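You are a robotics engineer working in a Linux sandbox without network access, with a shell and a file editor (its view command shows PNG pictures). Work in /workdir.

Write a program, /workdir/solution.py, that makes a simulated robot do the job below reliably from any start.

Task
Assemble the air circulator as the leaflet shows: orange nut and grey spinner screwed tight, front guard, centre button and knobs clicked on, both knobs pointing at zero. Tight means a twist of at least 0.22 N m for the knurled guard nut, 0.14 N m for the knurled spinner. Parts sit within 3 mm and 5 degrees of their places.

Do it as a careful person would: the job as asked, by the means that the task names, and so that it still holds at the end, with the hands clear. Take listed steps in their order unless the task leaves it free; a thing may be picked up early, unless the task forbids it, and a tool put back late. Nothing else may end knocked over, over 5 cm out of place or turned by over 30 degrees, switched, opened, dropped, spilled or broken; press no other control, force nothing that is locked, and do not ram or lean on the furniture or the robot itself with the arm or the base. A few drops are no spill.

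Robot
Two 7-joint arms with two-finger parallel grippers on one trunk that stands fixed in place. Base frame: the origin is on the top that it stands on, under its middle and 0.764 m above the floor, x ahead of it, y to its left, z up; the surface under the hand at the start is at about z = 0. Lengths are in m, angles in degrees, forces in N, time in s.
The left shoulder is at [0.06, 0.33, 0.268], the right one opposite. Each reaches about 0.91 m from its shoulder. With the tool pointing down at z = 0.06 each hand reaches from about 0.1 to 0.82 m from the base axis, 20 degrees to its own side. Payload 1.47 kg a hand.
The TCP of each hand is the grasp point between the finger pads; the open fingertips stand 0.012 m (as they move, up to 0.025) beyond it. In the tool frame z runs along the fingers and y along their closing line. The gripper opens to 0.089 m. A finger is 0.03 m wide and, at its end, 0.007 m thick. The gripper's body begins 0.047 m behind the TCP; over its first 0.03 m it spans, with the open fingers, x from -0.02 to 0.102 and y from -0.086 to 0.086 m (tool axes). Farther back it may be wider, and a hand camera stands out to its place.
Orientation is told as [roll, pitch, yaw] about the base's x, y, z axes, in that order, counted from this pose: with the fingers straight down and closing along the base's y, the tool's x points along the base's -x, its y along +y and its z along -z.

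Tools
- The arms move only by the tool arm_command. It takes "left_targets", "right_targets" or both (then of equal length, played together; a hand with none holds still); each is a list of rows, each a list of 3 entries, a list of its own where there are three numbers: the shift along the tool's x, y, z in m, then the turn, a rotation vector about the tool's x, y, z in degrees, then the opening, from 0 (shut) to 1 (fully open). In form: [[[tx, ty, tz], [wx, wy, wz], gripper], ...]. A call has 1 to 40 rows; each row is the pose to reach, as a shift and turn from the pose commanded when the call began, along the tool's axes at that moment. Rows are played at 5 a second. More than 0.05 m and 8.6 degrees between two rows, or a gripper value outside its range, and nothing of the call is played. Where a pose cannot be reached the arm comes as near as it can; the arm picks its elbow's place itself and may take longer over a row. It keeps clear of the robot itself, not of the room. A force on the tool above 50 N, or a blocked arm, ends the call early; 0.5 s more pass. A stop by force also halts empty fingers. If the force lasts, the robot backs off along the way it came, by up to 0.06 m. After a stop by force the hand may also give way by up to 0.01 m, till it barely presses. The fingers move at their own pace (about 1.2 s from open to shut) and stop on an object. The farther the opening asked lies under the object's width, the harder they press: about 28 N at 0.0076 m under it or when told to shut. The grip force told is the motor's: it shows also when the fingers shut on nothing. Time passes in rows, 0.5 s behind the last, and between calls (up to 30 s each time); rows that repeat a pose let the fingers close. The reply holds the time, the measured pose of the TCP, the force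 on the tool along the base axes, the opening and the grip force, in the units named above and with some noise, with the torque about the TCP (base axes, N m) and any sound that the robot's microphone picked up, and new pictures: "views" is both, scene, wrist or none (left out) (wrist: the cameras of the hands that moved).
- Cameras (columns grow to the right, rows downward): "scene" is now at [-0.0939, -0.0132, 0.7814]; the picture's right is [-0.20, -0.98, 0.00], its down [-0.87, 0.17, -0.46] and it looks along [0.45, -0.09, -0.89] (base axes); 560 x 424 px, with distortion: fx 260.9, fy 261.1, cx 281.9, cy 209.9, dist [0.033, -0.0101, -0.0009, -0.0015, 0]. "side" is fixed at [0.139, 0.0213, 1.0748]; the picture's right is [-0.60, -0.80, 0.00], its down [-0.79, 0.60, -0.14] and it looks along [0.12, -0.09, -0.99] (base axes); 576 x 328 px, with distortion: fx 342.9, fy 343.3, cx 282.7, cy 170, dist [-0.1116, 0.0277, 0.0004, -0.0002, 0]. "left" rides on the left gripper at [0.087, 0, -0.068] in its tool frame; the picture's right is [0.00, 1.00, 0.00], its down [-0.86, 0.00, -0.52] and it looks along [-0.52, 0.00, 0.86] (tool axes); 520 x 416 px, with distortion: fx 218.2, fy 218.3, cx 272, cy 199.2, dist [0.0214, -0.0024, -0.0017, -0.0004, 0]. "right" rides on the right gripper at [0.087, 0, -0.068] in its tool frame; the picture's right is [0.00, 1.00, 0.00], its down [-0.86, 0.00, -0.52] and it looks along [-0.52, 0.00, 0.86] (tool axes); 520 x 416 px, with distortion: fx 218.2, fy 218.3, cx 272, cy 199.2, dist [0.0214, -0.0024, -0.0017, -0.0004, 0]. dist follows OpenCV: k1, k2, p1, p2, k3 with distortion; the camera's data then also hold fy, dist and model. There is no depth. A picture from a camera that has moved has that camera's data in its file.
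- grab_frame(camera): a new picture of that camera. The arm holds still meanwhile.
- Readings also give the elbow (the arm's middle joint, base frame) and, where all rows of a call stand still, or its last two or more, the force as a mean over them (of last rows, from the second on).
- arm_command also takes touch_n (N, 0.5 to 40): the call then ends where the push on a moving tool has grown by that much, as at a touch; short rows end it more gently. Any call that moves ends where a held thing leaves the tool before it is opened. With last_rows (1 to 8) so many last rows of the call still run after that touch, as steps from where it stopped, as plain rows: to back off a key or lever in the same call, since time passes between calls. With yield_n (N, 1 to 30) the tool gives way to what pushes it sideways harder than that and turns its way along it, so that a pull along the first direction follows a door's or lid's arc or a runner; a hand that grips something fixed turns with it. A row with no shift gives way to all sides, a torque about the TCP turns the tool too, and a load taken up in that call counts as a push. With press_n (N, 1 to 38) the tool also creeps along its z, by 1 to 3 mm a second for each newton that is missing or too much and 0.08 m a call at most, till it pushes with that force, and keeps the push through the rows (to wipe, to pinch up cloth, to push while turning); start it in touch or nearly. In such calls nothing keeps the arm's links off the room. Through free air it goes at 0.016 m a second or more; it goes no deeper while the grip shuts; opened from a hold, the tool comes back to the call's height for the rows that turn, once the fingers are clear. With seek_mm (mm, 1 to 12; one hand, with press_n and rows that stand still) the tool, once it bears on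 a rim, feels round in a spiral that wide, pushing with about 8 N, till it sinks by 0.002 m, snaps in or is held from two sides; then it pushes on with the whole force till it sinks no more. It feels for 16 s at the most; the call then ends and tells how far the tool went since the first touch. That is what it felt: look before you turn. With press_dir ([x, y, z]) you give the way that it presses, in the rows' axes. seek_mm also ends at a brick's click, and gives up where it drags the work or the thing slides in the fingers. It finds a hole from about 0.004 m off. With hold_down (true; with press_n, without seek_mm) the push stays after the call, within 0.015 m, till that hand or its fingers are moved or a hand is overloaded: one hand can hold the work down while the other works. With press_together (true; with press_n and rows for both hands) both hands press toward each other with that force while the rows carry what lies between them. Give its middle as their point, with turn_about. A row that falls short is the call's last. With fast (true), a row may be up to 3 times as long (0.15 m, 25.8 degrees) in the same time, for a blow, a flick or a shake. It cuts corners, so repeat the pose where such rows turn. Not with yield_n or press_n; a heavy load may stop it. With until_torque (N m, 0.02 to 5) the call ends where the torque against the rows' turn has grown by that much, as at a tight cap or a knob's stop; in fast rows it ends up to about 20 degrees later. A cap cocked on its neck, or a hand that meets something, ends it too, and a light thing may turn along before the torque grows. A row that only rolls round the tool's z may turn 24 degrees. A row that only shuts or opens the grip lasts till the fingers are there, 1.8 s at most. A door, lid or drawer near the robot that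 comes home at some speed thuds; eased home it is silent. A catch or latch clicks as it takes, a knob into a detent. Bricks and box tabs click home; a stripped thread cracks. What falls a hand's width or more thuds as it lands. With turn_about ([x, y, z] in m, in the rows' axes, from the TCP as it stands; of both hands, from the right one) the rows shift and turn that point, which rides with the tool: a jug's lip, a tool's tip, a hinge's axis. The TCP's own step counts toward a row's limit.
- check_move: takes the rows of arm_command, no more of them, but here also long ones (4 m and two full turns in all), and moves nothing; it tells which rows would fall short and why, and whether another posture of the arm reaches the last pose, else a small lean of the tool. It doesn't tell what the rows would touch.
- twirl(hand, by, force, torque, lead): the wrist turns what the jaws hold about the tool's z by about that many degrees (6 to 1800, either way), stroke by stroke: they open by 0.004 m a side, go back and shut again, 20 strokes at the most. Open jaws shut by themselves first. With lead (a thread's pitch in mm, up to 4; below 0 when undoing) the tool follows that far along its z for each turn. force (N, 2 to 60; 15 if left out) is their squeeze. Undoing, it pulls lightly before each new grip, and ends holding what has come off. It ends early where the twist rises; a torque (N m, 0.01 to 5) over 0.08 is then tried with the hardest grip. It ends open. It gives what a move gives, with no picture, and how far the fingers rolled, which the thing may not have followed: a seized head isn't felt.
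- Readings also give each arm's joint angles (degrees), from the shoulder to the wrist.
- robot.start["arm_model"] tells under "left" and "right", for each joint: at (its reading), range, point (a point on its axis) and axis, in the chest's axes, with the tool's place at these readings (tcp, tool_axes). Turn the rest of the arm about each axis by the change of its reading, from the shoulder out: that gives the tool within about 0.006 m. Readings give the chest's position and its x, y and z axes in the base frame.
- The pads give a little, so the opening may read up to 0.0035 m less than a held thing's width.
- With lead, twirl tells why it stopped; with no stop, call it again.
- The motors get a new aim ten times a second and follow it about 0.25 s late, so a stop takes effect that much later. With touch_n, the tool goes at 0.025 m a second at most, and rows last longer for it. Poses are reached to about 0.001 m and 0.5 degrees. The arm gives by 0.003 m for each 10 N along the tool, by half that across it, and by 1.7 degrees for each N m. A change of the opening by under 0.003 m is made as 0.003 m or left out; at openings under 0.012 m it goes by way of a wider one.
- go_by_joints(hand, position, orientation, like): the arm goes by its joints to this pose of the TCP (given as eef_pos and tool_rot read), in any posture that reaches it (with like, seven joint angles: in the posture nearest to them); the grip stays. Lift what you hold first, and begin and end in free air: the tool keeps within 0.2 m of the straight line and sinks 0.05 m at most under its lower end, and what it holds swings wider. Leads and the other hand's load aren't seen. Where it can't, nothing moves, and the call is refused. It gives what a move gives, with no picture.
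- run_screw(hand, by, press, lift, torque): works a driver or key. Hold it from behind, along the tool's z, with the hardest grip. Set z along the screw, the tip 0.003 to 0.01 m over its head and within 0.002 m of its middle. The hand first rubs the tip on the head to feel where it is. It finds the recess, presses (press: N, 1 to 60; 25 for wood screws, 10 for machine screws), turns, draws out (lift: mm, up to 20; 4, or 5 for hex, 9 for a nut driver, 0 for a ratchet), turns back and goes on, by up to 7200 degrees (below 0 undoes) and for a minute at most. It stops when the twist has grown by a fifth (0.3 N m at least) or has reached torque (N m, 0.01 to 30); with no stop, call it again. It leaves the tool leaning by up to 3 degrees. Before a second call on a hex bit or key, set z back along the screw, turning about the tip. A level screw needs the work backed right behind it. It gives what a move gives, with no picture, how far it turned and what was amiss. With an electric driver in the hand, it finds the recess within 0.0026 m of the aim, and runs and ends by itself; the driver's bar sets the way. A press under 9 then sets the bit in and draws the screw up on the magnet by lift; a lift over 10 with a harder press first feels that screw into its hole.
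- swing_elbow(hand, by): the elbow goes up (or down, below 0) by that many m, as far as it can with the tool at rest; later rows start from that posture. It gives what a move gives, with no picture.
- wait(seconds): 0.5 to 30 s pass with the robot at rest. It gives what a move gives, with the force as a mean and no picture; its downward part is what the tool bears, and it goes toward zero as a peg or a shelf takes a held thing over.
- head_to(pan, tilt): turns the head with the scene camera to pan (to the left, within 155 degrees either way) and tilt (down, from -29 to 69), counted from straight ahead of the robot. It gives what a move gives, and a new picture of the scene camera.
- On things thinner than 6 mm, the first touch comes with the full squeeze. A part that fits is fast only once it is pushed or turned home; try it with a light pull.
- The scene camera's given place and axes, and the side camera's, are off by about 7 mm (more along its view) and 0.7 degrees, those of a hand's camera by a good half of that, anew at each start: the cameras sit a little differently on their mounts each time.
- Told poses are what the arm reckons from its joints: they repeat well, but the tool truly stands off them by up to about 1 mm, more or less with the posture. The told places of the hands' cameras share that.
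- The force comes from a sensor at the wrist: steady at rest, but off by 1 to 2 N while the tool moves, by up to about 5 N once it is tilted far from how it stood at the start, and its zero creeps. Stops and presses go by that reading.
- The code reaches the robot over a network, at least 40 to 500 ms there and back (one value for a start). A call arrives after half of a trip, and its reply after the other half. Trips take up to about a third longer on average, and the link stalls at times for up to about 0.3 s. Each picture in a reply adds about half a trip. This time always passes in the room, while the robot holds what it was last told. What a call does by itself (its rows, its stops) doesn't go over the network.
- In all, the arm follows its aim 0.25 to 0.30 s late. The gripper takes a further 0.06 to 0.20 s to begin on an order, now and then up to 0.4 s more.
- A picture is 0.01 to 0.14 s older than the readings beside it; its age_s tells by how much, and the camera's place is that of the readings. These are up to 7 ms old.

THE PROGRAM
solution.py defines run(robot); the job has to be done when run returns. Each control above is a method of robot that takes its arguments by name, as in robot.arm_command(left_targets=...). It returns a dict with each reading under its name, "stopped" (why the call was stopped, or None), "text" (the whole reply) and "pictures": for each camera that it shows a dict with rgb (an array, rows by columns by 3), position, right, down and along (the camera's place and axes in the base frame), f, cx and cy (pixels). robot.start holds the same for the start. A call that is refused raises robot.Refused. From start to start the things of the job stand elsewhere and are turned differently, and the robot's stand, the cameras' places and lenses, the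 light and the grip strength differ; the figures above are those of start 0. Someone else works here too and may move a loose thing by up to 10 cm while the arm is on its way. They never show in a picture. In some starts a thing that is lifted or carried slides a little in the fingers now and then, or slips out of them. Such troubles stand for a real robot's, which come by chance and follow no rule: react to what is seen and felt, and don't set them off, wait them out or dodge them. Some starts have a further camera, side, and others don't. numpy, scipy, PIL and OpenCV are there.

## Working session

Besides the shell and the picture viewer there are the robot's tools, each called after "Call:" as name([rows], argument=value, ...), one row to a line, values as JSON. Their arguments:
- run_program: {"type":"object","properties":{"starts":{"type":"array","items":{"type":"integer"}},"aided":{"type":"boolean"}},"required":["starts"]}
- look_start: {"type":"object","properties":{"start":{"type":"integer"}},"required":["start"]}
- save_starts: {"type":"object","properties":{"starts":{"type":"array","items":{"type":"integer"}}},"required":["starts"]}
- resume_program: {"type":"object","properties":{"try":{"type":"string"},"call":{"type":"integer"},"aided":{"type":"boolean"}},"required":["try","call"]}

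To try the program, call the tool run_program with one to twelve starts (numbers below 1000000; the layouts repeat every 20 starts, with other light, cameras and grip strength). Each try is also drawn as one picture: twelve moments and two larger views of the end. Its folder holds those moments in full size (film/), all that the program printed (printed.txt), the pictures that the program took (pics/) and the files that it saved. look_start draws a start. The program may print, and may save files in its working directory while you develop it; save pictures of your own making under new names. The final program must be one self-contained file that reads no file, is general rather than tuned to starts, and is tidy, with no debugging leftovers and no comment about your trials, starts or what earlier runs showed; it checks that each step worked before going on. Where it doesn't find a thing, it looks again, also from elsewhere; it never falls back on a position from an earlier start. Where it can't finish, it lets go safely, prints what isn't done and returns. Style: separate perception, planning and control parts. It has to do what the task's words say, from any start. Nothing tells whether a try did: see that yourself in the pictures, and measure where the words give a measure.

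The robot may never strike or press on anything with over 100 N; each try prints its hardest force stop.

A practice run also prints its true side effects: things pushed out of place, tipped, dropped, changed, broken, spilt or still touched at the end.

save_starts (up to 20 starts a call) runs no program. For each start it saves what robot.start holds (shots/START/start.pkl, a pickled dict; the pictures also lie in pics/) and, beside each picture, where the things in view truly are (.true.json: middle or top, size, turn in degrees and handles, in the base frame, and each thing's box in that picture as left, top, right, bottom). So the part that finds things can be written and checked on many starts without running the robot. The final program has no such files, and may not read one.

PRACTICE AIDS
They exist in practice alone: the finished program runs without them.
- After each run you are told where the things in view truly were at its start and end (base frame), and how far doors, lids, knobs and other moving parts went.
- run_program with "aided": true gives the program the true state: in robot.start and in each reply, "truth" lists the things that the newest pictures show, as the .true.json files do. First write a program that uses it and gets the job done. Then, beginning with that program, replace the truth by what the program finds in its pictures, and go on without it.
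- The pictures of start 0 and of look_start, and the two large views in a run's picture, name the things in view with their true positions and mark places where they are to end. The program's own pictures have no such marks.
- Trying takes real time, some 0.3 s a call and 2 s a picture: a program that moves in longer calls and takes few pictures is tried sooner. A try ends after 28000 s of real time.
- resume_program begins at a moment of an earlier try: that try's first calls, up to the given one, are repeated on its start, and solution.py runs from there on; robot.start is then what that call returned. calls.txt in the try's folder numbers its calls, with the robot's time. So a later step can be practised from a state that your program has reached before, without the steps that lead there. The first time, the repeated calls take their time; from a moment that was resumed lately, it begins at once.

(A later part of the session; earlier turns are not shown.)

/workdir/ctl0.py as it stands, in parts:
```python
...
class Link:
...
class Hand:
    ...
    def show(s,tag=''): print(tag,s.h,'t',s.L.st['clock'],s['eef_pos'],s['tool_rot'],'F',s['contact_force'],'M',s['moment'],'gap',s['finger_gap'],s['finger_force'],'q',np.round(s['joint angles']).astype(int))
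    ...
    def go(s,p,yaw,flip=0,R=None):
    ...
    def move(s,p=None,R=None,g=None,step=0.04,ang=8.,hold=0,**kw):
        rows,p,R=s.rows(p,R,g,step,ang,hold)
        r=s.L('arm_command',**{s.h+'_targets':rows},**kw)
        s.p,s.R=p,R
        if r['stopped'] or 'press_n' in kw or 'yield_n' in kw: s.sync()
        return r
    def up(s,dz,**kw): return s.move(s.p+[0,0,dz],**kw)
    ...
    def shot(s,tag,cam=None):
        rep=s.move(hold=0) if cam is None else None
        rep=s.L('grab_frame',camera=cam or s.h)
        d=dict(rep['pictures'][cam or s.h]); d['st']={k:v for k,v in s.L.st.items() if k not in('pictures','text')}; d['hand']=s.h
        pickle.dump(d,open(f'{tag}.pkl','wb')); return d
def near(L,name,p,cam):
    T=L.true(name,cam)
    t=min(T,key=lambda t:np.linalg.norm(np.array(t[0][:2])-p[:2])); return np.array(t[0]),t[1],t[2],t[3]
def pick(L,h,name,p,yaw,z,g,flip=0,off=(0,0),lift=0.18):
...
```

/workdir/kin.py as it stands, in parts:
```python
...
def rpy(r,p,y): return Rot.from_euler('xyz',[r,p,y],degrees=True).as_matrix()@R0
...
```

View /workdir/v/m.png

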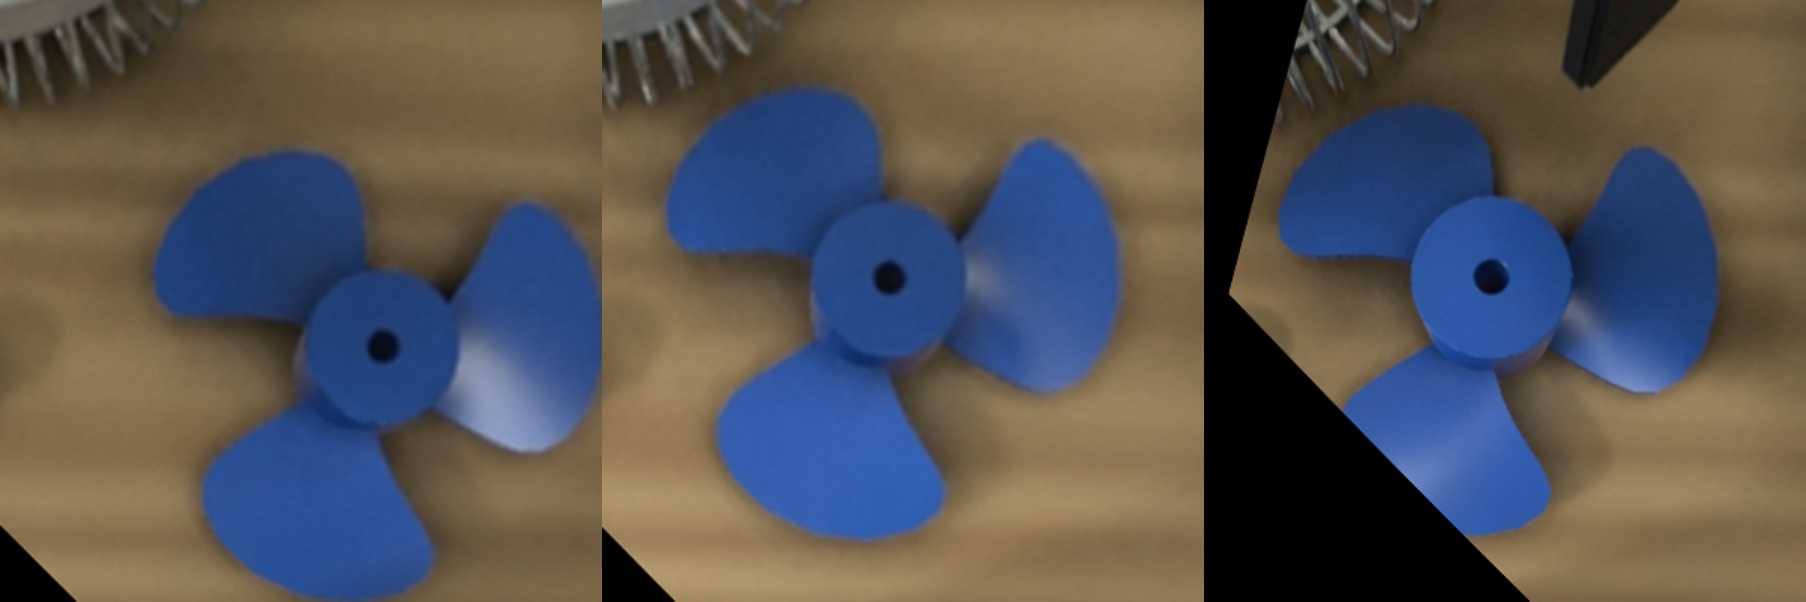

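```bash
cd /workdir; ls; ls runs; cat solution.py; cat ctl0.py
```

```text
__pycache__
ctl0.py
e1.py
geo.py
kin.py
lib0.py
mont.py
pics
runs
shots
solution.py
start0
t1.py
tl.sh
truth.py
v
002_start12
003_start12
004_start12
005_start12
006_start12
007_start12
008_start12
009_start12
010_start12
011_start5
012_start5
013_start5
import sys,os
sys.path.insert(0,'/workdir')
from ctl0 import *
def run(robot):
    L=Link(robot); l=Hand(L,'left'); r=Hand(L,'right')
    r.up(0.1); r.go([0.35,-0.4,0.35],180)
    l.go([0.256,0.204,0.2],150)
    for i,yaw in enumerate([150,-120,60]):
        c=np.array([0.256,0.204])
        l.move([*(c-0.03*rpy(0,0,yaw)[:2,0]),0.10],yaw,hold=2); l.shot(f'r{i}')
        l.move([*(c-0.0*rpy(0,0,yaw)[:2,0]),0.07],yaw,hold=2); l.shot(f'r{i}b')
        l.up(0.08)
import numpy as np, pickle
from scipy.spatial.transform import Rotation as Rot
from kin import *
np.set_printoptions(precision=4,suppress=True,linewidth=200)
def wrap(a): return (a+180)%360-180
def tip(g):
    s=(g/2-0.009)/0.055
    return 0.012+0.055*np.sqrt(1-s*s)-0.04204
class Link:
    def __init__(s,robot):
        s.r=robot; s.st=dict(robot.start); s.truth={}; s.note(robot.start)
    def note(s,rep):
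        for t in rep.get('truth') or []: s.truth.setdefault(t['name'],[]).append(t)
    def __call__(s,name,**kw):
        rep=getattr(s.r,name)(**kw); s.st.update(rep); s.note(rep)
        extra=[l for l in rep['text'].split('\n') if not l.startswith(('clock','left_','right_','chest','head pan','left joints','right joints','taken','truth'))]
        if extra or rep['stopped']: print('   !',name,[e.replace('the commanded pose','cp')[:150] for e in extra])
        return rep
    def true(s,name,cam='scene'):
        rep=s('grab_frame',camera=cam)
        return [(t['centre'],t['yaw'],t['tilt'],t['foot_top_z']) for t in rep['truth'] if name in t['name']]
class Hand:
    def __init__(s,L,h,start=None):
        s.L=L; s.h=h; s.sg=1 if h=='left' else -1
        s.K=Kin(start or L.r.start,h); s.sync(); s.g=L.st[h+'_finger_gap']/0.089
        if L.st[h+'_finger_force']>5: s.g=0.
        s.g=min(1.,s.g)
    def __getitem__(s,k): return s.L.st[s.h+'_'+k]
    def meas(s): return np.array(s['eef_pos']),rpy(*s['tool_rot'])
    def sync(s): s.p,s.R=s.meas()
    def show(s,tag=''): print(tag,s.h,'t',s.L.st['clock'],s['eef_pos'],s['tool_rot'],'F',s['contact_force'],'M',s['moment'],'gap',s['finger_gap'],s['finger_force'],'q',np.round(s['joint angles']).astype(int))
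    def az(s,p): return np.degrees(np.arctan2(p[1]-0.33*s.sg,p[0]-0.06))
    def posture(s,p,R,flip=0):
        az=s.az(p); p=np.array(p,float)
        if flip: q=s.K.ik(p,R,[s.sg*(-az+25*flip),-30,-15*flip*s.sg,155,165*flip*s.sg,-50,0],4)
        else: q=s.K.ik(p,R,[-s.sg*az,0,0,110,0,70,0])
        q[6]=wrap(q[6]); return q
    def go(s,p,yaw,flip=0,R=None):
        R=rpy(0,0,yaw) if R is None else R
        q=s.posture(p,R,flip)
        q0=np.array(s['joint angles'])
        if q0[5]*q[5]<0:
            for t in (1/3,2/3):
                qm=q0+(q-q0)*t; pm,Rm=s.K.fk(qm)[:2]
                s.L('go_by_joints',hand=s.h,position=[float(x) for x in pm],orientation=[float(x) for x in Rot.from_matrix(Rm@R0.T).as_euler('xyz',degrees=True)],like=[float(x) for x in qm]); s.show('hop')
        o=Rot.from_matrix(R@R0.T).as_euler('xyz',degrees=True)
        r=s.L('go_by_joints',hand=s.h,position=[float(x) for x in p],orientation=[float(x) for x in o],like=[float(x) for x in q])
        s.p,s.R=np.array(p,float),R
        if np.linalg.norm(s.meas()[0]-s.p)>0.002: s.sync()
        return r
    def rows(s,p=None,R=None,g=None,step=0.04,ang=8.,hold=0):
        p=s.p if p is None else np.array(p,float); R=s.R if R is None else (rpy(0,0,R) if np.isscalar(R) else R)
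        if g is not None: s.g=float(np.clip(g/0.089,0,1))
        d=s.R.T@(p-s.p); w=Rot.from_matrix(s.R.T@R).as_rotvec(degrees=True)
        n=int(max(1,np.ceil(np.linalg.norm(d)/step-1e-6),np.ceil(np.linalg.norm(w)/ang-1e-6)))
        return [[list(map(float,d*min(k,n)/n)),list(map(float,w*min(k,n)/n)),s.g] for k in range(1,n+1+hold)],p,R
    def move(s,p=None,R=None,g=None,step=0.04,ang=8.,hold=0,**kw):
        rows,p,R=s.rows(p,R,g,step,ang,hold)
        r=s.L('arm_command',**{s.h+'_targets':rows},**kw)
        s.p,s.R=p,R
        if r['stopped'] or 'press_n' in kw or 'yield_n' in kw: s.sync()
        return r
    def up(s,dz,**kw): return s.move(s.p+[0,0,dz],**kw)
    def grip(s,g,**kw): return s.move(g=g,**kw)
    def shot(s,tag,cam=None):
        rep=s.move(hold=0) if cam is None else None
        rep=s.L('grab_frame',camera=cam or s.h)
        d=dict(rep['pictures'][cam or s.h]); d['st']={k:v for k,v in s.L.st.items() if k not in('pictures','text')}; d['hand']=s.h
        pickle.dump(d,open(f'{tag}.pkl','wb')); return d
def near(L,name,p,cam):
    T=L.true(name,cam)
    t=min(T,key=lambda t:np.linalg.norm(np.array(t[0][:2])-p[:2])); return np.array(t[0]),t[1],t[2],t[3]
def pick(L,h,name,p,yaw,z,g,flip=0,off=(0,0),lift=0.18):
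    off=np.array(off)
    h.go([p[0]+off[0],p[1]+off[1],0.24],yaw,flip=flip)
    for zz in (z+0.10,z+0.035,z+0.03):
        t=near(L,name,np.array(p),h.h); p=t[0]
        h.move([*(p[:2]+off),zz],g=g,hold=1)
    t=near(L,name,np.array(p),h.h); print(t)
    h.move([*(p[:2]+off),z],step=0.01); h.show('down')
    h.grip(0); h.show('grip'); h.up(lift); h.show('up')
    t2=near(L,name,np.array(p),h.h); print(t2)
    return t2[1]
```

```bash
cd /workdir; cat kin.py; cat geo.py; cat mont.py; cat truth.py; cat tl.sh
```

```text
import numpy as np
from scipy.spatial.transform import Rotation as Rot
R0=np.diag([-1.,1,-1])
def rpy(r,p,y): return Rot.from_euler('xyz',[r,p,y],degrees=True).as_matrix()@R0
def rot(axis,deg):
    a=np.radians(deg); x,y,z=axis; K=np.array([[0,-z,y],[z,0,-x],[-y,x,0]])
    return np.eye(3)+np.sin(a)*K+(1-np.cos(a))*K@K
class Kin:
    def __init__(s,start,h):
        m=start['arm_model'][h]; C=np.array(start['chest axes']).T; c=np.array(start['chest position'])
        s.at=np.array(m['at']); s.rng=np.array(m['range'])
        s.pt=np.array(m['point'])@C.T+c; s.ax=np.array(m['axis'])@C.T; s.ax/=np.linalg.norm(s.ax,axis=1)[:,None]
        s.tcp=C@m['tcp']+c; s.R=C@np.array(m['tool_axes']).T
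    def fk(s,q):
        R=np.eye(3); t=np.zeros(3); P=[]; A=[]
        for i in range(7):
            P.append(R@s.pt[i]+t); A.append(R@s.ax[i])
            Ri=rot(s.ax[i],q[i]-s.at[i]); t=t+R@(s.pt[i]-Ri@s.pt[i]); R=R@Ri
        return R@s.tcp+t,R@s.R,np.array(P),np.array(A)
    def ik(s,p,R,q0,fix=2):
        q=np.array(q0,float); free=[i for i in range(7) if i!=fix]
        for _ in range(60):
            t,Rt,P,A=s.fk(q)
            e=np.r_[p-t,0.3*Rot.from_matrix(R@Rt.T).as_rotvec()]
            if np.linalg.norm(e)<1e-4: return q
            J=np.vstack([np.cross(A,t-P).T,0.3*A.T])[:,free]
            d=np.degrees(np.linalg.solve(J.T@J+1e-4*np.eye(6),J.T@e))
            q[free]+=d*min(1,20/np.abs(d).max())
        return None
import numpy as np, cv2, pickle
from scipy.spatial.transform import Rotation as Rot
from scipy.optimize import least_squares
from scipy.ndimage import map_coordinates, gaussian_filter
np.set_printoptions(precision=4,suppress=True,linewidth=200)
R0=np.diag([-1.,1,-1])
def rpy(r,p,y): return Rot.from_euler('xyz',[r,p,y],degrees=True).as_matrix()@R0
class V:
    def __init__(s,d,corr=None):
        if isinstance(d,str): d=pickle.load(open(d,'rb'))
        s.d=d; s.rgb=d['rgb']; s.p0=np.array(d['position']); s.R0=np.array([d['right'],d['down'],d['along']]).T
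        u,_,vt=np.linalg.svd(s.R0); s.R0=u@vt
        s.set(np.zeros(6) if corr is None else corr)
    def set(s,c):
        s.p=s.p0+s.R0@c[:3]; s.R=s.R0@Rot.from_rotvec(c[3:]).as_matrix(); return s
    def proj(s,P):
        d=s.d; Q=(np.asarray(P,float)-s.p)@s.R; x=Q[...,0]/Q[...,2]; y=Q[...,1]/Q[...,2]
        k1,k2,p1,p2,k3=d['dist']; r=x*x+y*y; f=1+r*(k1+r*(k2+r*k3))
        return np.stack([d['f']*(x*f+2*p1*x*y+p2*(r+2*x*x))+d['cx'],d['fy']*(y*f+p1*(r+2*y*y)+2*p2*x*y)+d['cy']],-1)
    def ray(s,uv):
        d=s.d; K=np.array([[d['f'],0,d['cx']],[0,d['fy'],d['cy']],[0,0,1]])
        n=cv2.undistortPoints(np.asarray(uv,float).reshape(-1,1,2),K,np.array(d['dist'])).reshape(-1,2)
        return np.c_[n,np.ones(len(n))]@s.R.T
    def plane(s,uv,z):
        r=s.ray(uv); return s.p+r*((z-s.p[2])/r[:,2])[:,None]
    def ortho(s,c,half,z,res):
        g=np.arange(-half,half+1e-9,res); X,Y=np.meshgrid(c[0]-g,c[1]-g,indexing='ij')
        uv=s.proj(np.stack([X,Y,np.full_like(X,z)],-1)).astype(np.float32)
        return cv2.remap(s.rgb,uv[...,0],uv[...,1],cv2.INTER_CUBIC)
def circ(c,r,n=72):
    a=np.arange(n)*2*np.pi/n
    return np.array(c)+r*np.c_[np.cos(a),np.sin(a),0*a]
def draw(v,curves,scale=3,crop=None):
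    im=cv2.resize(v.rgb[:,:,::-1],None,fx=scale,fy=scale,interpolation=cv2.INTER_CUBIC)
    for c in curves:
        for u in (v.proj(c)+.5)*scale-.5:
            if np.all(np.abs(u)<1e4): cv2.circle(im,tuple(np.round(u).astype(int)),1,(0,0,255),-1)
    if crop: im=im[crop[1]*scale:crop[3]*scale,crop[0]*scale:crop[2]*scale]
    return im
def tri(vs,uvs):
    A=np.zeros((3,3)); b=np.zeros(3)
    for v,u in zip(vs,uvs):
        r=v.ray([u])[0]; r/=np.linalg.norm(r); M=np.eye(3)-np.outer(r,r); A+=M; b+=M@v.p
    P=np.linalg.solve(A,b)
    return P,[np.round(v.proj(P)-u,1) for v,u in zip(vs,uvs)]
import sys,pickle,cv2,numpy as np
def load(f):
    if f.endswith('.pkl'): return pickle.load(open(f,'rb'))['rgb'][:,:,::-1]
    return cv2.imread(f)
def mont(fs,out,cols=3,scale=1.,rot=False,crop=None):
    ims=[]
    for f in fs:
        i=load(f)
        if crop: i=i[crop[1]:crop[3],crop[0]:crop[2]]
        if rot: i=i[::-1,::-1]
        i=cv2.resize(np.ascontiguousarray(i),None,fx=scale,fy=scale,interpolation=cv2.INTER_CUBIC)
        cv2.putText(i,f.split('/')[-1][:-4],(3,14),0,0.5,(0,255,255),1)
        ims.append(i)
    H=max(i.shape[0] for i in ims); W=max(i.shape[1] for i in ims)
    ims=[np.pad(i,((0,H-i.shape[0]),(0,W-i.shape[1]),(0,0))) for i in ims]
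    while len(ims)%cols: ims.append(np.zeros_like(ims[0]))
    cv2.imwrite(out,np.vstack([np.hstack(ims[k:k+cols]) for k in range(0,len(ims),cols)]))
if __name__=='__main__':
    import argparse
    a=argparse.ArgumentParser(); a.add_argument('fs',nargs='+'); a.add_argument('-c',type=int,default=3); a.add_argument('-s',type=float,default=1); a.add_argument('-r',action='store_true'); a.add_argument('-k',type=int,nargs=4); a.add_argument('-o',default='v/m.png')
    a=a.parse_args(); mont(a.fs,a.o,a.c,a.s,a.r,a.k)
import json,glob
def things(s):
    out={}
    for f in sorted(glob.glob(f'shots/{s}/pics/*.true.json')):
        for t in json.load(open(f))['things']:
            out[(t['name'],tuple(t['centre']))]=t
    return list(out.values())
if __name__=='__main__':
    import pickle
    for s in range(20):
        d=pickle.load(open(f'shots/{s}/start.pkl','rb'))
        print('==',s,d['left_eef_pos'],d['left_tool_rot'],d['right_eef_pos'],d['right_tool_rot'],d['head pan, tilt'],d['chest position'],list(d['pictures']))
        for t in things(s):
            print('  ',t['name'],t['centre'],t.get('size'),t.get('yaw'),t.get('tilt'),t.get('foot_top_z'))
D=$(ls -d runs/* | sort | tail -1); cut -c1-${1:-260} $D/printed.txt
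```

View /workdir/start0/pics/000_scene.png

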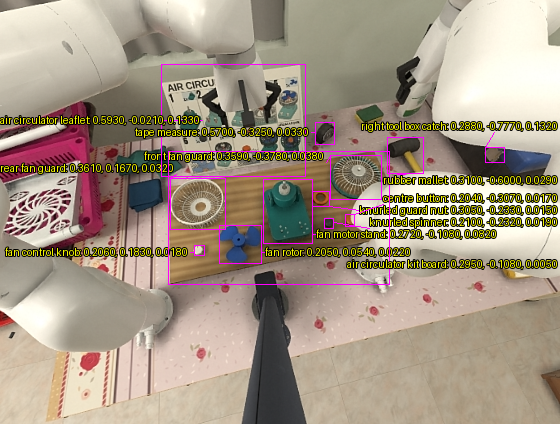

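```bash
cd /workdir; ls runs/003_start12 runs/013_start5 runs/013_start5/pics | head -80; tail -5 runs/013_start5/calls.txt; python3 truth.py | head -60
```

```text
runs/003_start12:
calls.txt
film
film.png
lf_all.pkl
lf_b0.pkl
lf_b1.pkl
lf_b2.pkl
lf_t0.pkl
lf_t1.pkl
lf_t2.pkl
pics
printed.txt
solution.py

runs/013_start5:
calls.txt
film
film.png
n30.pkl
n31.pkl
n32.pkl
pics
printed.txt
solution.py

runs/013_start5/pics:
132_right.json
132_right.png
136_right.json
136_right.png
137_right.json
137_right.png
138_right.json
138_right.png
140_right.json
140_right.png
143_right.json
143_right.png
144_right.json
144_right.png
145_right.json
145_right.png
147_right.json
147_right.png
150_right.json
150_right.png
151_right.json
151_right.png
152_right.json
152_right.png
154_right.json
154_right.png
126 278.9 s grab_frame
127 279.1 s grab_frame
128 279.2 s grab_frame
129 280.0 s arm_command
130 280.1 s grab_frame
== 0 [0.3904, -0.0302, 0.3248] [0.0, 0.1, 0.0] [0.3363, -0.4355, 0.3671] [0.0, -0.1, 0.0] [-11.3, 62.5] [-0.0001, -0.0001, 0.2679] ['scene', 'right', 'left', 'side']
   fan motor stand [0.272, -0.108, 0.082] [0.128, 0.187, 0.146] -90.0 0 [0.009, 0.155]
   rear fan guard [0.361, 0.167, 0.032] [0.167, 0.167, 0.046] -90.0 0 [0.009, 0.055]
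   fan rotor [0.205, 0.054, 0.022] [0.125, 0.126, 0.026] -90.0 0 [0.009, 0.035]
   knurled guard nut [0.305, -0.233, 0.015] [0.052, 0.052, 0.012] -90.0 0 [0.009, 0.021]
   knurled spinner [0.21, -0.232, 0.019] [0.03, 0.03, 0.02] -90.0 0 [0.009, 0.029]
   front fan guard [0.359, -0.378, 0.038] [0.177, 0.177, 0.058] -90.0 0 [0.009, 0.067]
   centre button [0.204, -0.307, 0.017] [0.038, 0.038, 0.015] -90.0 0 [0.009, 0.024]
   fan control knob [0.206, 0.183, 0.018] [0.027, 0.027, 0.017] -90.0 0 [0.009, 0.026]
   fan control knob [0.204, -0.397, 0.018] [0.027, 0.027, 0.017] -90.0 0 [0.009, 0.026]
   air circulator leaflet [0.593, -0.021, 0.133] [0.42, 0.193, 0.265] -91.0 0 [0.0, 0.265]
   air circulator kit board [0.295, -0.108, 0.005] [0.76, 0.34, 0.009] -90.0 0 [0.0, 0.009]
   rubber mallet [0.31, -0.6, 0.029] [0.319, 0.101, 0.058] 6.0 0 [0.0, 0.058]
   right tool box catch [0.288, -0.777, 0.132] None None None None
   tape measure [0.57, -0.325, 0.033] [0.072, 0.032, 0.067] -60.0 1 [0.0, 0.067]
== 1 [0.3662, 0.1397, 0.3182] [0.0, 0.0, 0.1] [0.4222, -0.1891, 0.2727] [0.0, 0.0, 0.0] [1.0, 61.0] [-0.0001, 0.0002, 0.2681] ['scene', 'right', 'left', 'side']
   fan motor stand [0.31, 0.05, 0.082] [0.128, 0.187, 0.146] -90.0 0 [0.009, 0.155]
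   rear fan guard [0.399, 0.325, 0.032] [0.167, 0.167, 0.046] -90.0 0 [0.009, 0.055]
   fan rotor [0.243, 0.212, 0.022] [0.125, 0.126, 0.026] -90.0 0 [0.009, 0.035]
   knurled guard nut [0.364, -0.081, 0.015] [0.052, 0.052, 0.012] 111.0 0 [0.009, 0.021]
   knurled spinner [0.249, -0.075, 0.019] [0.03, 0.03, 0.02] -90.0 0 [0.009, 0.029]
   front fan guard [0.399, -0.22, 0.038] [0.177, 0.177, 0.058] -90.0 0 [0.009, 0.067]
   centre button [0.244, -0.15, 0.017] [0.038, 0.038, 0.015] -90.0 0 [0.009, 0.024]
   fan control knob [0.244, 0.34, 0.018] [0.027, 0.027, 0.017] -90.0 0 [0.009, 0.026]
   fan control knob [0.244, -0.24, 0.018] [0.027, 0.027, 0.017] -90.0 0 [0.009, 0.026]
   tape measure [0.62, -0.175, 0.033] [0.072, 0.032, 0.067] -60.0 1 [0.0, 0.067]
   air circulator kit board [0.334, 0.05, 0.005] [0.76, 0.34, 0.009] -90.0 0 [0.0, 0.009]
   air circulator leaflet [0.631, 0.122, 0.133] [0.42, 0.193, 0.265] -91.0 0 [0.0, 0.265]
   rubber mallet [0.36, -0.45, 0.029] [0.319, 0.101, 0.058] 6.0 0 [0.0, 0.058]
   spray bottle trigger [0.667, -0.516, 0.225] None None None None
   sponge [0.68, -0.38, 0.016] None None None None
== 2 [0.371, 0.1249, 0.3394] [0.0, 0.0, 0.0] [0.4067, -0.2212, 0.3051] [0.0, 0.0, -0.1] [7.9, 62.1] [-0.0002, -0.0, 0.268] ['scene', 'right', 'left', 'side']
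   fan motor stand [0.276, 0.07, 0.082] [0.128, 0.187, 0.146] -90.0 0 [0.009, 0.155]
   rear fan guard [0.362, 0.345, 0.032] [0.167, 0.167, 0.046] -90.0 0 [0.009, 0.055]
   fan rotor [0.207, 0.231, 0.022] [0.125, 0.126, 0.026] -90.0 0 [0.009, 0.035]
   knurled guard nut [0.31, -0.055, 0.015] [0.052, 0.052, 0.012] -90.0 0 [0.009, 0.021]
   knurled spinner [0.215, -0.056, 0.019] [0.03, 0.03, 0.02] -90.0 0 [0.009, 0.029]
   front fan guard [0.366, -0.2, 0.038] [0.177, 0.177, 0.058] -90.0 0 [0.009, 0.067]
   centre button [0.211, -0.131, 0.017] [0.038, 0.038, 0.015] -90.0 0 [0.009, 0.024]
   fan control knob [0.207, 0.359, 0.018] [0.027, 0.027, 0.017] -90.0 0 [0.009, 0.026]
   fan control knob [0.212, -0.221, 0.018] [0.027, 0.027, 0.017] -90.0 0 [0.009, 0.026]
   rubber mallet [0.31, -0.4, 0.029] [0.319, 0.101, 0.058] 6.0 0 [0.0, 0.058]
   air circulator leaflet [0.586, 0.144, 0.133] [0.42, 0.193, 0.265] -90.0 0 [0.0, 0.265]
   spray bottle trigger [0.617, -0.466, 0.225] None None None None
   tape measure [0.57, -0.125, 0.033] [0.072, 0.032, 0.067] -60.0 1 [0.0, 0.067]
   air circulator kit board [0.299, 0.07, 0.005] [0.76, 0.34, 0.009] -90.0 0 [0.0, 0.009]
   sponge [0.63, -0.33, 0.016] None None None None
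   left tool box catch [0.512, -0.577, 0.132] None None None None
== 3 [0.358, 0.1575, 0.3413] [0.0, -0.2, -0.4] [0.3587, -0.1559, 0.3182] [0.0, 0.0, 0.0] [4.4, 57.5] [-0.0001, -0.0001, 0.2681] ['scene', 'right', 'left', 'side']
   fan motor stand [0.44, 0.091, 0.082] [0.128, 0.187, 0.146] -13.0 0 [0.009, 0.155]
   rear fan guard [0.412, 0.304, 0.032] [0.167, 0.167, 0.046] -91.0 0 [0.009, 0.055]
   fan rotor [0.254, 0.195, 0.022] [0.125, 0.126, 0.026] -91.0 0 [0.009, 0.035]
   knurled guard nut [0.347, -0.094, 0.015] [0.052, 0.052, 0.012] -91.0 0 [0.009, 0.021]
   knurled spinner [0.252, -0.092, 0.019] [0.03, 0.03, 0.02] -91.0 0 [0.009, 0.029]
   front fan guard [0.399, -0.24, 0.038] [0.177, 0.177, 0.058] -91.0 0 [0.009, 0.067]
   centre button [0.246, -0.167, 0.017] [0.038, 0.038, 0.015] -91.0 0 [0.009, 0.024]
   fan control knob [0.257, 0.323, 0.018] [0.027, 0.027, 0.017] -91.0 0 [0.009, 0.026]
   fan control knob [0.244, -0.257, 0.018] [0.027, 0.027, 0.017] -91.0 0 [0.009, 0.026]
   air circulator kit board [0.34, 0.031, 0.005] [0.76, 0.34, 0.009] -91.0 0 [0.0, 0.009]
   air circulator leaflet [0.641, 0.094, 0.133] [0.42, 0.193, 0.265] -89.0 0 [0.0, 0.265]Traceback (most recent call last):
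  File "/workdir/truth.py", line 14, in <module>
    print('  ',t['name'],t['centre'],t.get('size'),t.get('yaw'),t.get('tilt'),t.get('foot_top_z'))
    ~~~~~^^^^^^^^^^^^^^^^^^^^^^^^^^^^^^^^^^^^^^^^^^^^^^^^^^^^^^^^^^^^^^^^^^^^^^^^^^^^^^^^^^^^^^^^^
BrokenPipeError: [Errno 32] Broken pipe
```

```bash
cd /workdir; python3 mont.py runs/003_start12/lf_b0.pkl runs/003_start12/lf_b1.pkl runs/003_start12/lf_b2.pkl runs/003_start12/lf_all.pkl -c 2 -s 1.6; cat runs/013_start5/solution.py; cat runs/011_start5/solution.py
```

```text
import sys,os
sys.path.insert(0,'/workdir')
from ctl0 import *
def run(robot):
    L=Link(robot); l=Hand(L,'left'); r=Hand(L,'right')
    S=np.array([0.3605,0.0415])
    r.move([*S,r.p[2]],140)
    for i in range(4):
        rep=L('twirl',hand='right',by=360,force=25,lead=1.5,torque=0.3); r.sync(); r.show('twirl'); print(L.true('nut','right'),L.true('stand','right'),L.true('rear','right')); r.g=r['finger_gap']/0.089; r.shot(f'n3{i}')
        print(rep.keys())
        if rep['stopped'] or abs(rep['fingers rolled'])<350: break
import sys,os
sys.path.insert(0,'/workdir')
from ctl0 import *
def run(robot):
    L=Link(robot); l=Hand(L,'left'); r=Hand(L,'right')
    l.go([0.35,0.5,0.40],-150)
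    S=np.array([0.3605,0.0418])
    ky=pick(L,r,'knob',[0.253,-0.248],-160,0.038,0.05,0)
    yaw=-160+(-90-ky)+25
    r.move([0.2535,0.011,0.2],yaw); r.show()
    r.move([0.2535,0.011,0.08]); r.show(); r.shot('k5'); print(L.true('knob'))
    r.up(-0.025,touch_n=3,step=0.002); r.show('touch'); print(L.true('knob'))
    r.move(hold=5,press_n=30,seek_mm=4); r.show('seek'); r.shot('k6'); print(L.true('knob'))
    r.move(R=yaw-25,ang=3,until_torque=0.15); r.show('turn'); print(L.true('knob'))
    r.grip(0.045); r.up(0.05); r.shot('k7'); print(L.true('knob'))
    r.up(0.15); r.go([0.35,-0.4,0.35],180)
    pick(L,l,'rear fan',[0.412,0.316],180,0.068,0.03,0,off=(0,0.081),lift=0.16); l.shot('g0'); l.shot('g0s','scene')
    t=near(L,'rear fan',np.array([0.412,0.316]),'left'); print(t); off=l.p-t[0]
    l.move([S[0]+off[0],S[1]+off[1],l.p[2]]); l.show(); l.shot('g1')
    l.move([S[0]+off[0],S[1]+off[1],0.18],touch_n=3); l.show(); l.shot('g2'); print(near(L,'rear fan',S,'left'))
    l.up(-0.035,touch_n=3,step=0.003); l.show(); l.shot('g3'); print(near(L,'rear fan',S,'left'))
    l.grip(0.03); l.up(0.06); l.shot('g4');  print(near(L,'rear fan',S,'left'))
    l.go([0.35,0.5,0.40],-150)
```

View /workdir/v/m.png

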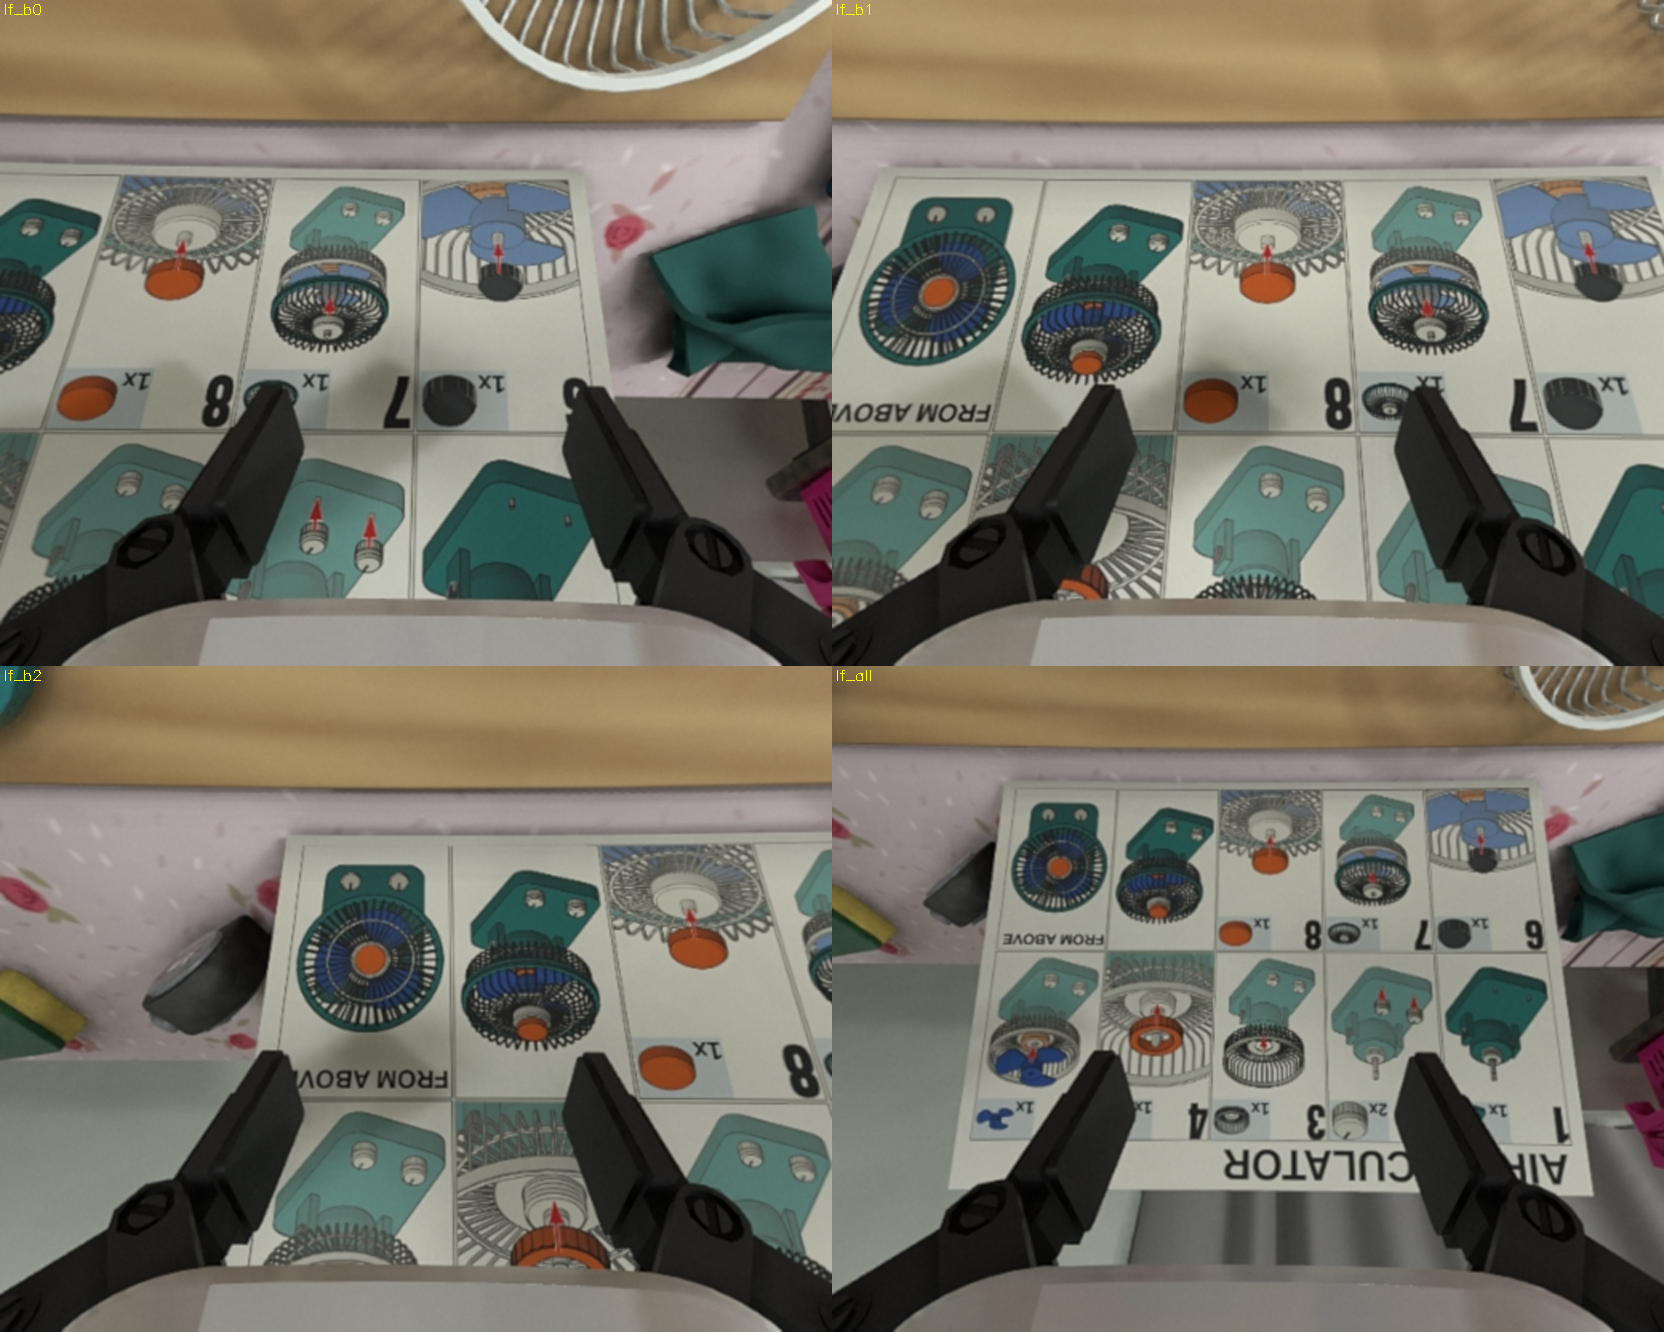

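```bash
cd /workdir; cat > solution.py <<'EOF'
import sys,os
sys.path.insert(0,'/workdir')
from ctl0 import *
def run(robot):
    L=Link(robot); l=Hand(L,'left'); r=Hand(L,'right')
    S=np.array([0.3605,0.0415])
    r.up(0.1); r.go([0.35,-0.4,0.35],180)
    off=np.array([0.0015,0.0035])
    l.go([0.256,0.204,0.24],150)
    for i,yaw in enumerate([150,-150]):
        c=np.array(near(L,'rotor',np.array([0.256,0.204]),'left')[0][:2])
        l.move([*(c-0.03*rpy(0,0,yaw)[:2,0]),0.10],yaw,hold=2); l.shot(f'r{i}')
    pick(L,l,'rotor',[0.256,0.204],180,0.0525,0.06,0,off=off,lift=0.17); l.shot('r_held')
    t=near(L,'rotor',np.array([0.256,0.204]),'left'); print(t)
    l.move([*S,l.p[2]]); l.shot('r_over')
    l.move([*S,0.205],hold=1); l.shot('r_over2'); print(near(L,'rotor',S,'left'))
    l.up(-0.05,touch_n=3,step=0.003); l.show('touch'); l.shot('r_touch'); print(near(L,'rotor',S,'left'))
EOF
```

```text
(no output)
```

Call:
resume_program(try="013_start5", call=130, aided=true)

```text
start 5: the program ran to its end; ended at 311 s after 37 calls; force stops 0; side effects: sf rotor is still touched; picture: runs/014_start5/film.png
truly, at the start (base frame, m): fan motor stand middle [0.322, 0.042, 0.082], turned -90.0 degrees; rear fan guard middle [0.412, 0.316, 0.032], turned -90.0 degrees; fan rotor middle [0.256, 0.204, 0.022], turned -90.0 degrees; knurled guard nut middle [0.354, -0.084, 0.015], turned -90.0 degrees; knurled spinner middle [0.259, -0.083, 0.019], turned -90.0 degrees; front fan guard middle [0.408, -0.229, 0.038], turned -90.0 degrees; centre button middle [0.254, -0.158, 0.017], turned -90.0 degrees; fan control knob middle [0.257, 0.332, 0.018], turned -90.0 degrees; fan control knob middle [0.253, -0.248, 0.018], turned -90.0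 degrees; air circulator kit board middle [0.345, 0.041, 0.005], turned -90.0 degrees; air circulator leaflet middle [0.637, 0.103, 0.133], turned -91.0 degrees; rubber mallet middle [0.36, -0.45, 0.029], turned 6.0 degrees; tape measure middle [0.62, -0.175, 0.033], turned -60.0 degrees; spray bottle trigger middle [0.667, -0.516, 0.225], turned to -0.0 degrees (shut 0.0, open 20.0); right tool box catch middle [0.338, -0.627, 0.132], turned to 0.0 degrees (shut 0.0, open 100.0); sponge middle [0.68, -0.38, 0.016]
truly, at the end (base frame, m): fan motor stand middle [0.322, 0.045, 0.082], turned -95.0 degrees; rear fan guard middle [0.36, 0.042, 0.122], turned -90.0 degrees; fan rotor middle [0.359, 0.038, 0.166], turned -90.0 degrees; knurled guard nut middle [0.36, 0.042, 0.108], turned 42.0 degrees; knurled spinner middle [0.259, -0.083, 0.019], turned -90.0 degrees; front fan guard middle [0.408, -0.229, 0.038], turned -90.0 degrees; centre button middle [0.254, -0.158, 0.017], turned -90.0 degrees; fan control knob middle [0.257, 0.332, 0.018], turned -90.0 degrees; fan control knob middle [0.251, 0.02, 0.047], turned -97.0 degrees; air circulator kit board middle [0.345, 0.042, 0.005], turned -90.0 degrees; air circulator leaflet middle [0.637, 0.103, 0.133], turned -91.0 degrees; right tool box catch middle [0.338, -0.627, 0.132], turned to 0.0 degrees (shut 0.0, open 100.0); rubber mallet middle [0.36, -0.45, 0.029], turned 6.0 degrees; spray bottle trigger middle [0.667, -0.516, 0.225], turned to -0.0 degrees (shut 0.0, open 20.0); tape measure middle [0.62, -0.175, 0.033], turned -60.0 degrees; left tool box catch middle [0.562, -0.627, 0.132], turned to 0.0 degrees (shut 0.0, open 100.0)
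truly, parts that move: spray bottle trigger turns from 0 (shut) to 20 (open) degrees: -0 at the start, -0 to -0 on the way, -0 at the end; right tool box catch turns from 0 (shut) to 100 (open) degrees: 0 at the start, 0 to 0 on the way, 0 at the end; left tool box catch turns from 0 (shut) to 100 (open) degrees: 0 at the start, 0 to 0 on the way, 0 at the end; tool box lid turns from 0 (shut) to 105 (open) degrees: -0 at the start, -0 to -0 on the way, -0 at the end
(array([0.256, 0.204, 0.022]), -90.0, 0, [0.009, 0.035])
down left t 299.7 [0.2569, 0.2081, 0.0528] [0.1, -0.1, -179.9] F [0.6, -0.2, -0.1] M [0.03, 0.09, 0.0] gap 0.0599 0.1 q [ 31 -27   0 176   1  31  31]
grip left t 301.1 [0.257, 0.2081, 0.0529] [0.1, -0.1, -179.9] F [0.6, 0.1, 0.5] M [0.0, 0.08, 0.0] gap 0.04 28.0 q [ 31 -27   0 176   1  31  31]
up left t 302.7 [0.2568, 0.2079, 0.222] [0.1, -0.1, -179.9] F [0.3, -0.3, -0.5] M [0.05, 0.04, -0.01] gap 0.04 28.2 q [ 32 -51   0 158   0  73  32]
(array([0.255, 0.204, 0.192]), -90.0, 0, [0.179, 0.205])
(array([0.255, 0.204, 0.191]), -90.0, 0, [0.178, 0.205])
(array([0.359, 0.038, 0.174]), -90.0, 0, [0.161, 0.187])
   ! arm_command ["stopped in row 5 (left hand): the force on the tool changed by as much as was asked; cp now lies on the row's line, as far along as the tool got"]
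touch left t 309.9 [0.3601, 0.0412, 0.1965] [0.1, -0.1, -179.9] F [0.5, 0.1, -0.2] M [-0.02, 0.07, 0.0] gap 0.04 28.1 q [ 33  -8  10 131   2  57  42]
(array([0.359, 0.038, 0.166]), -90.0, 1, [0.152, 0.181])
```

```bash
cd /workdir; R=runs/014_start5; python3 mont.py $R/r0.pkl $R/r1.pkl $R/r_held.pkl $R/r_over.pkl $R/r_over2.pkl $R/r_touch.pkl -c 3 -s 1.2; tail -3 $R/calls.txt
```

```text
165 310.8 s arm_command
166 310.8 s grab_frame
167 310.9 s grab_frame
```

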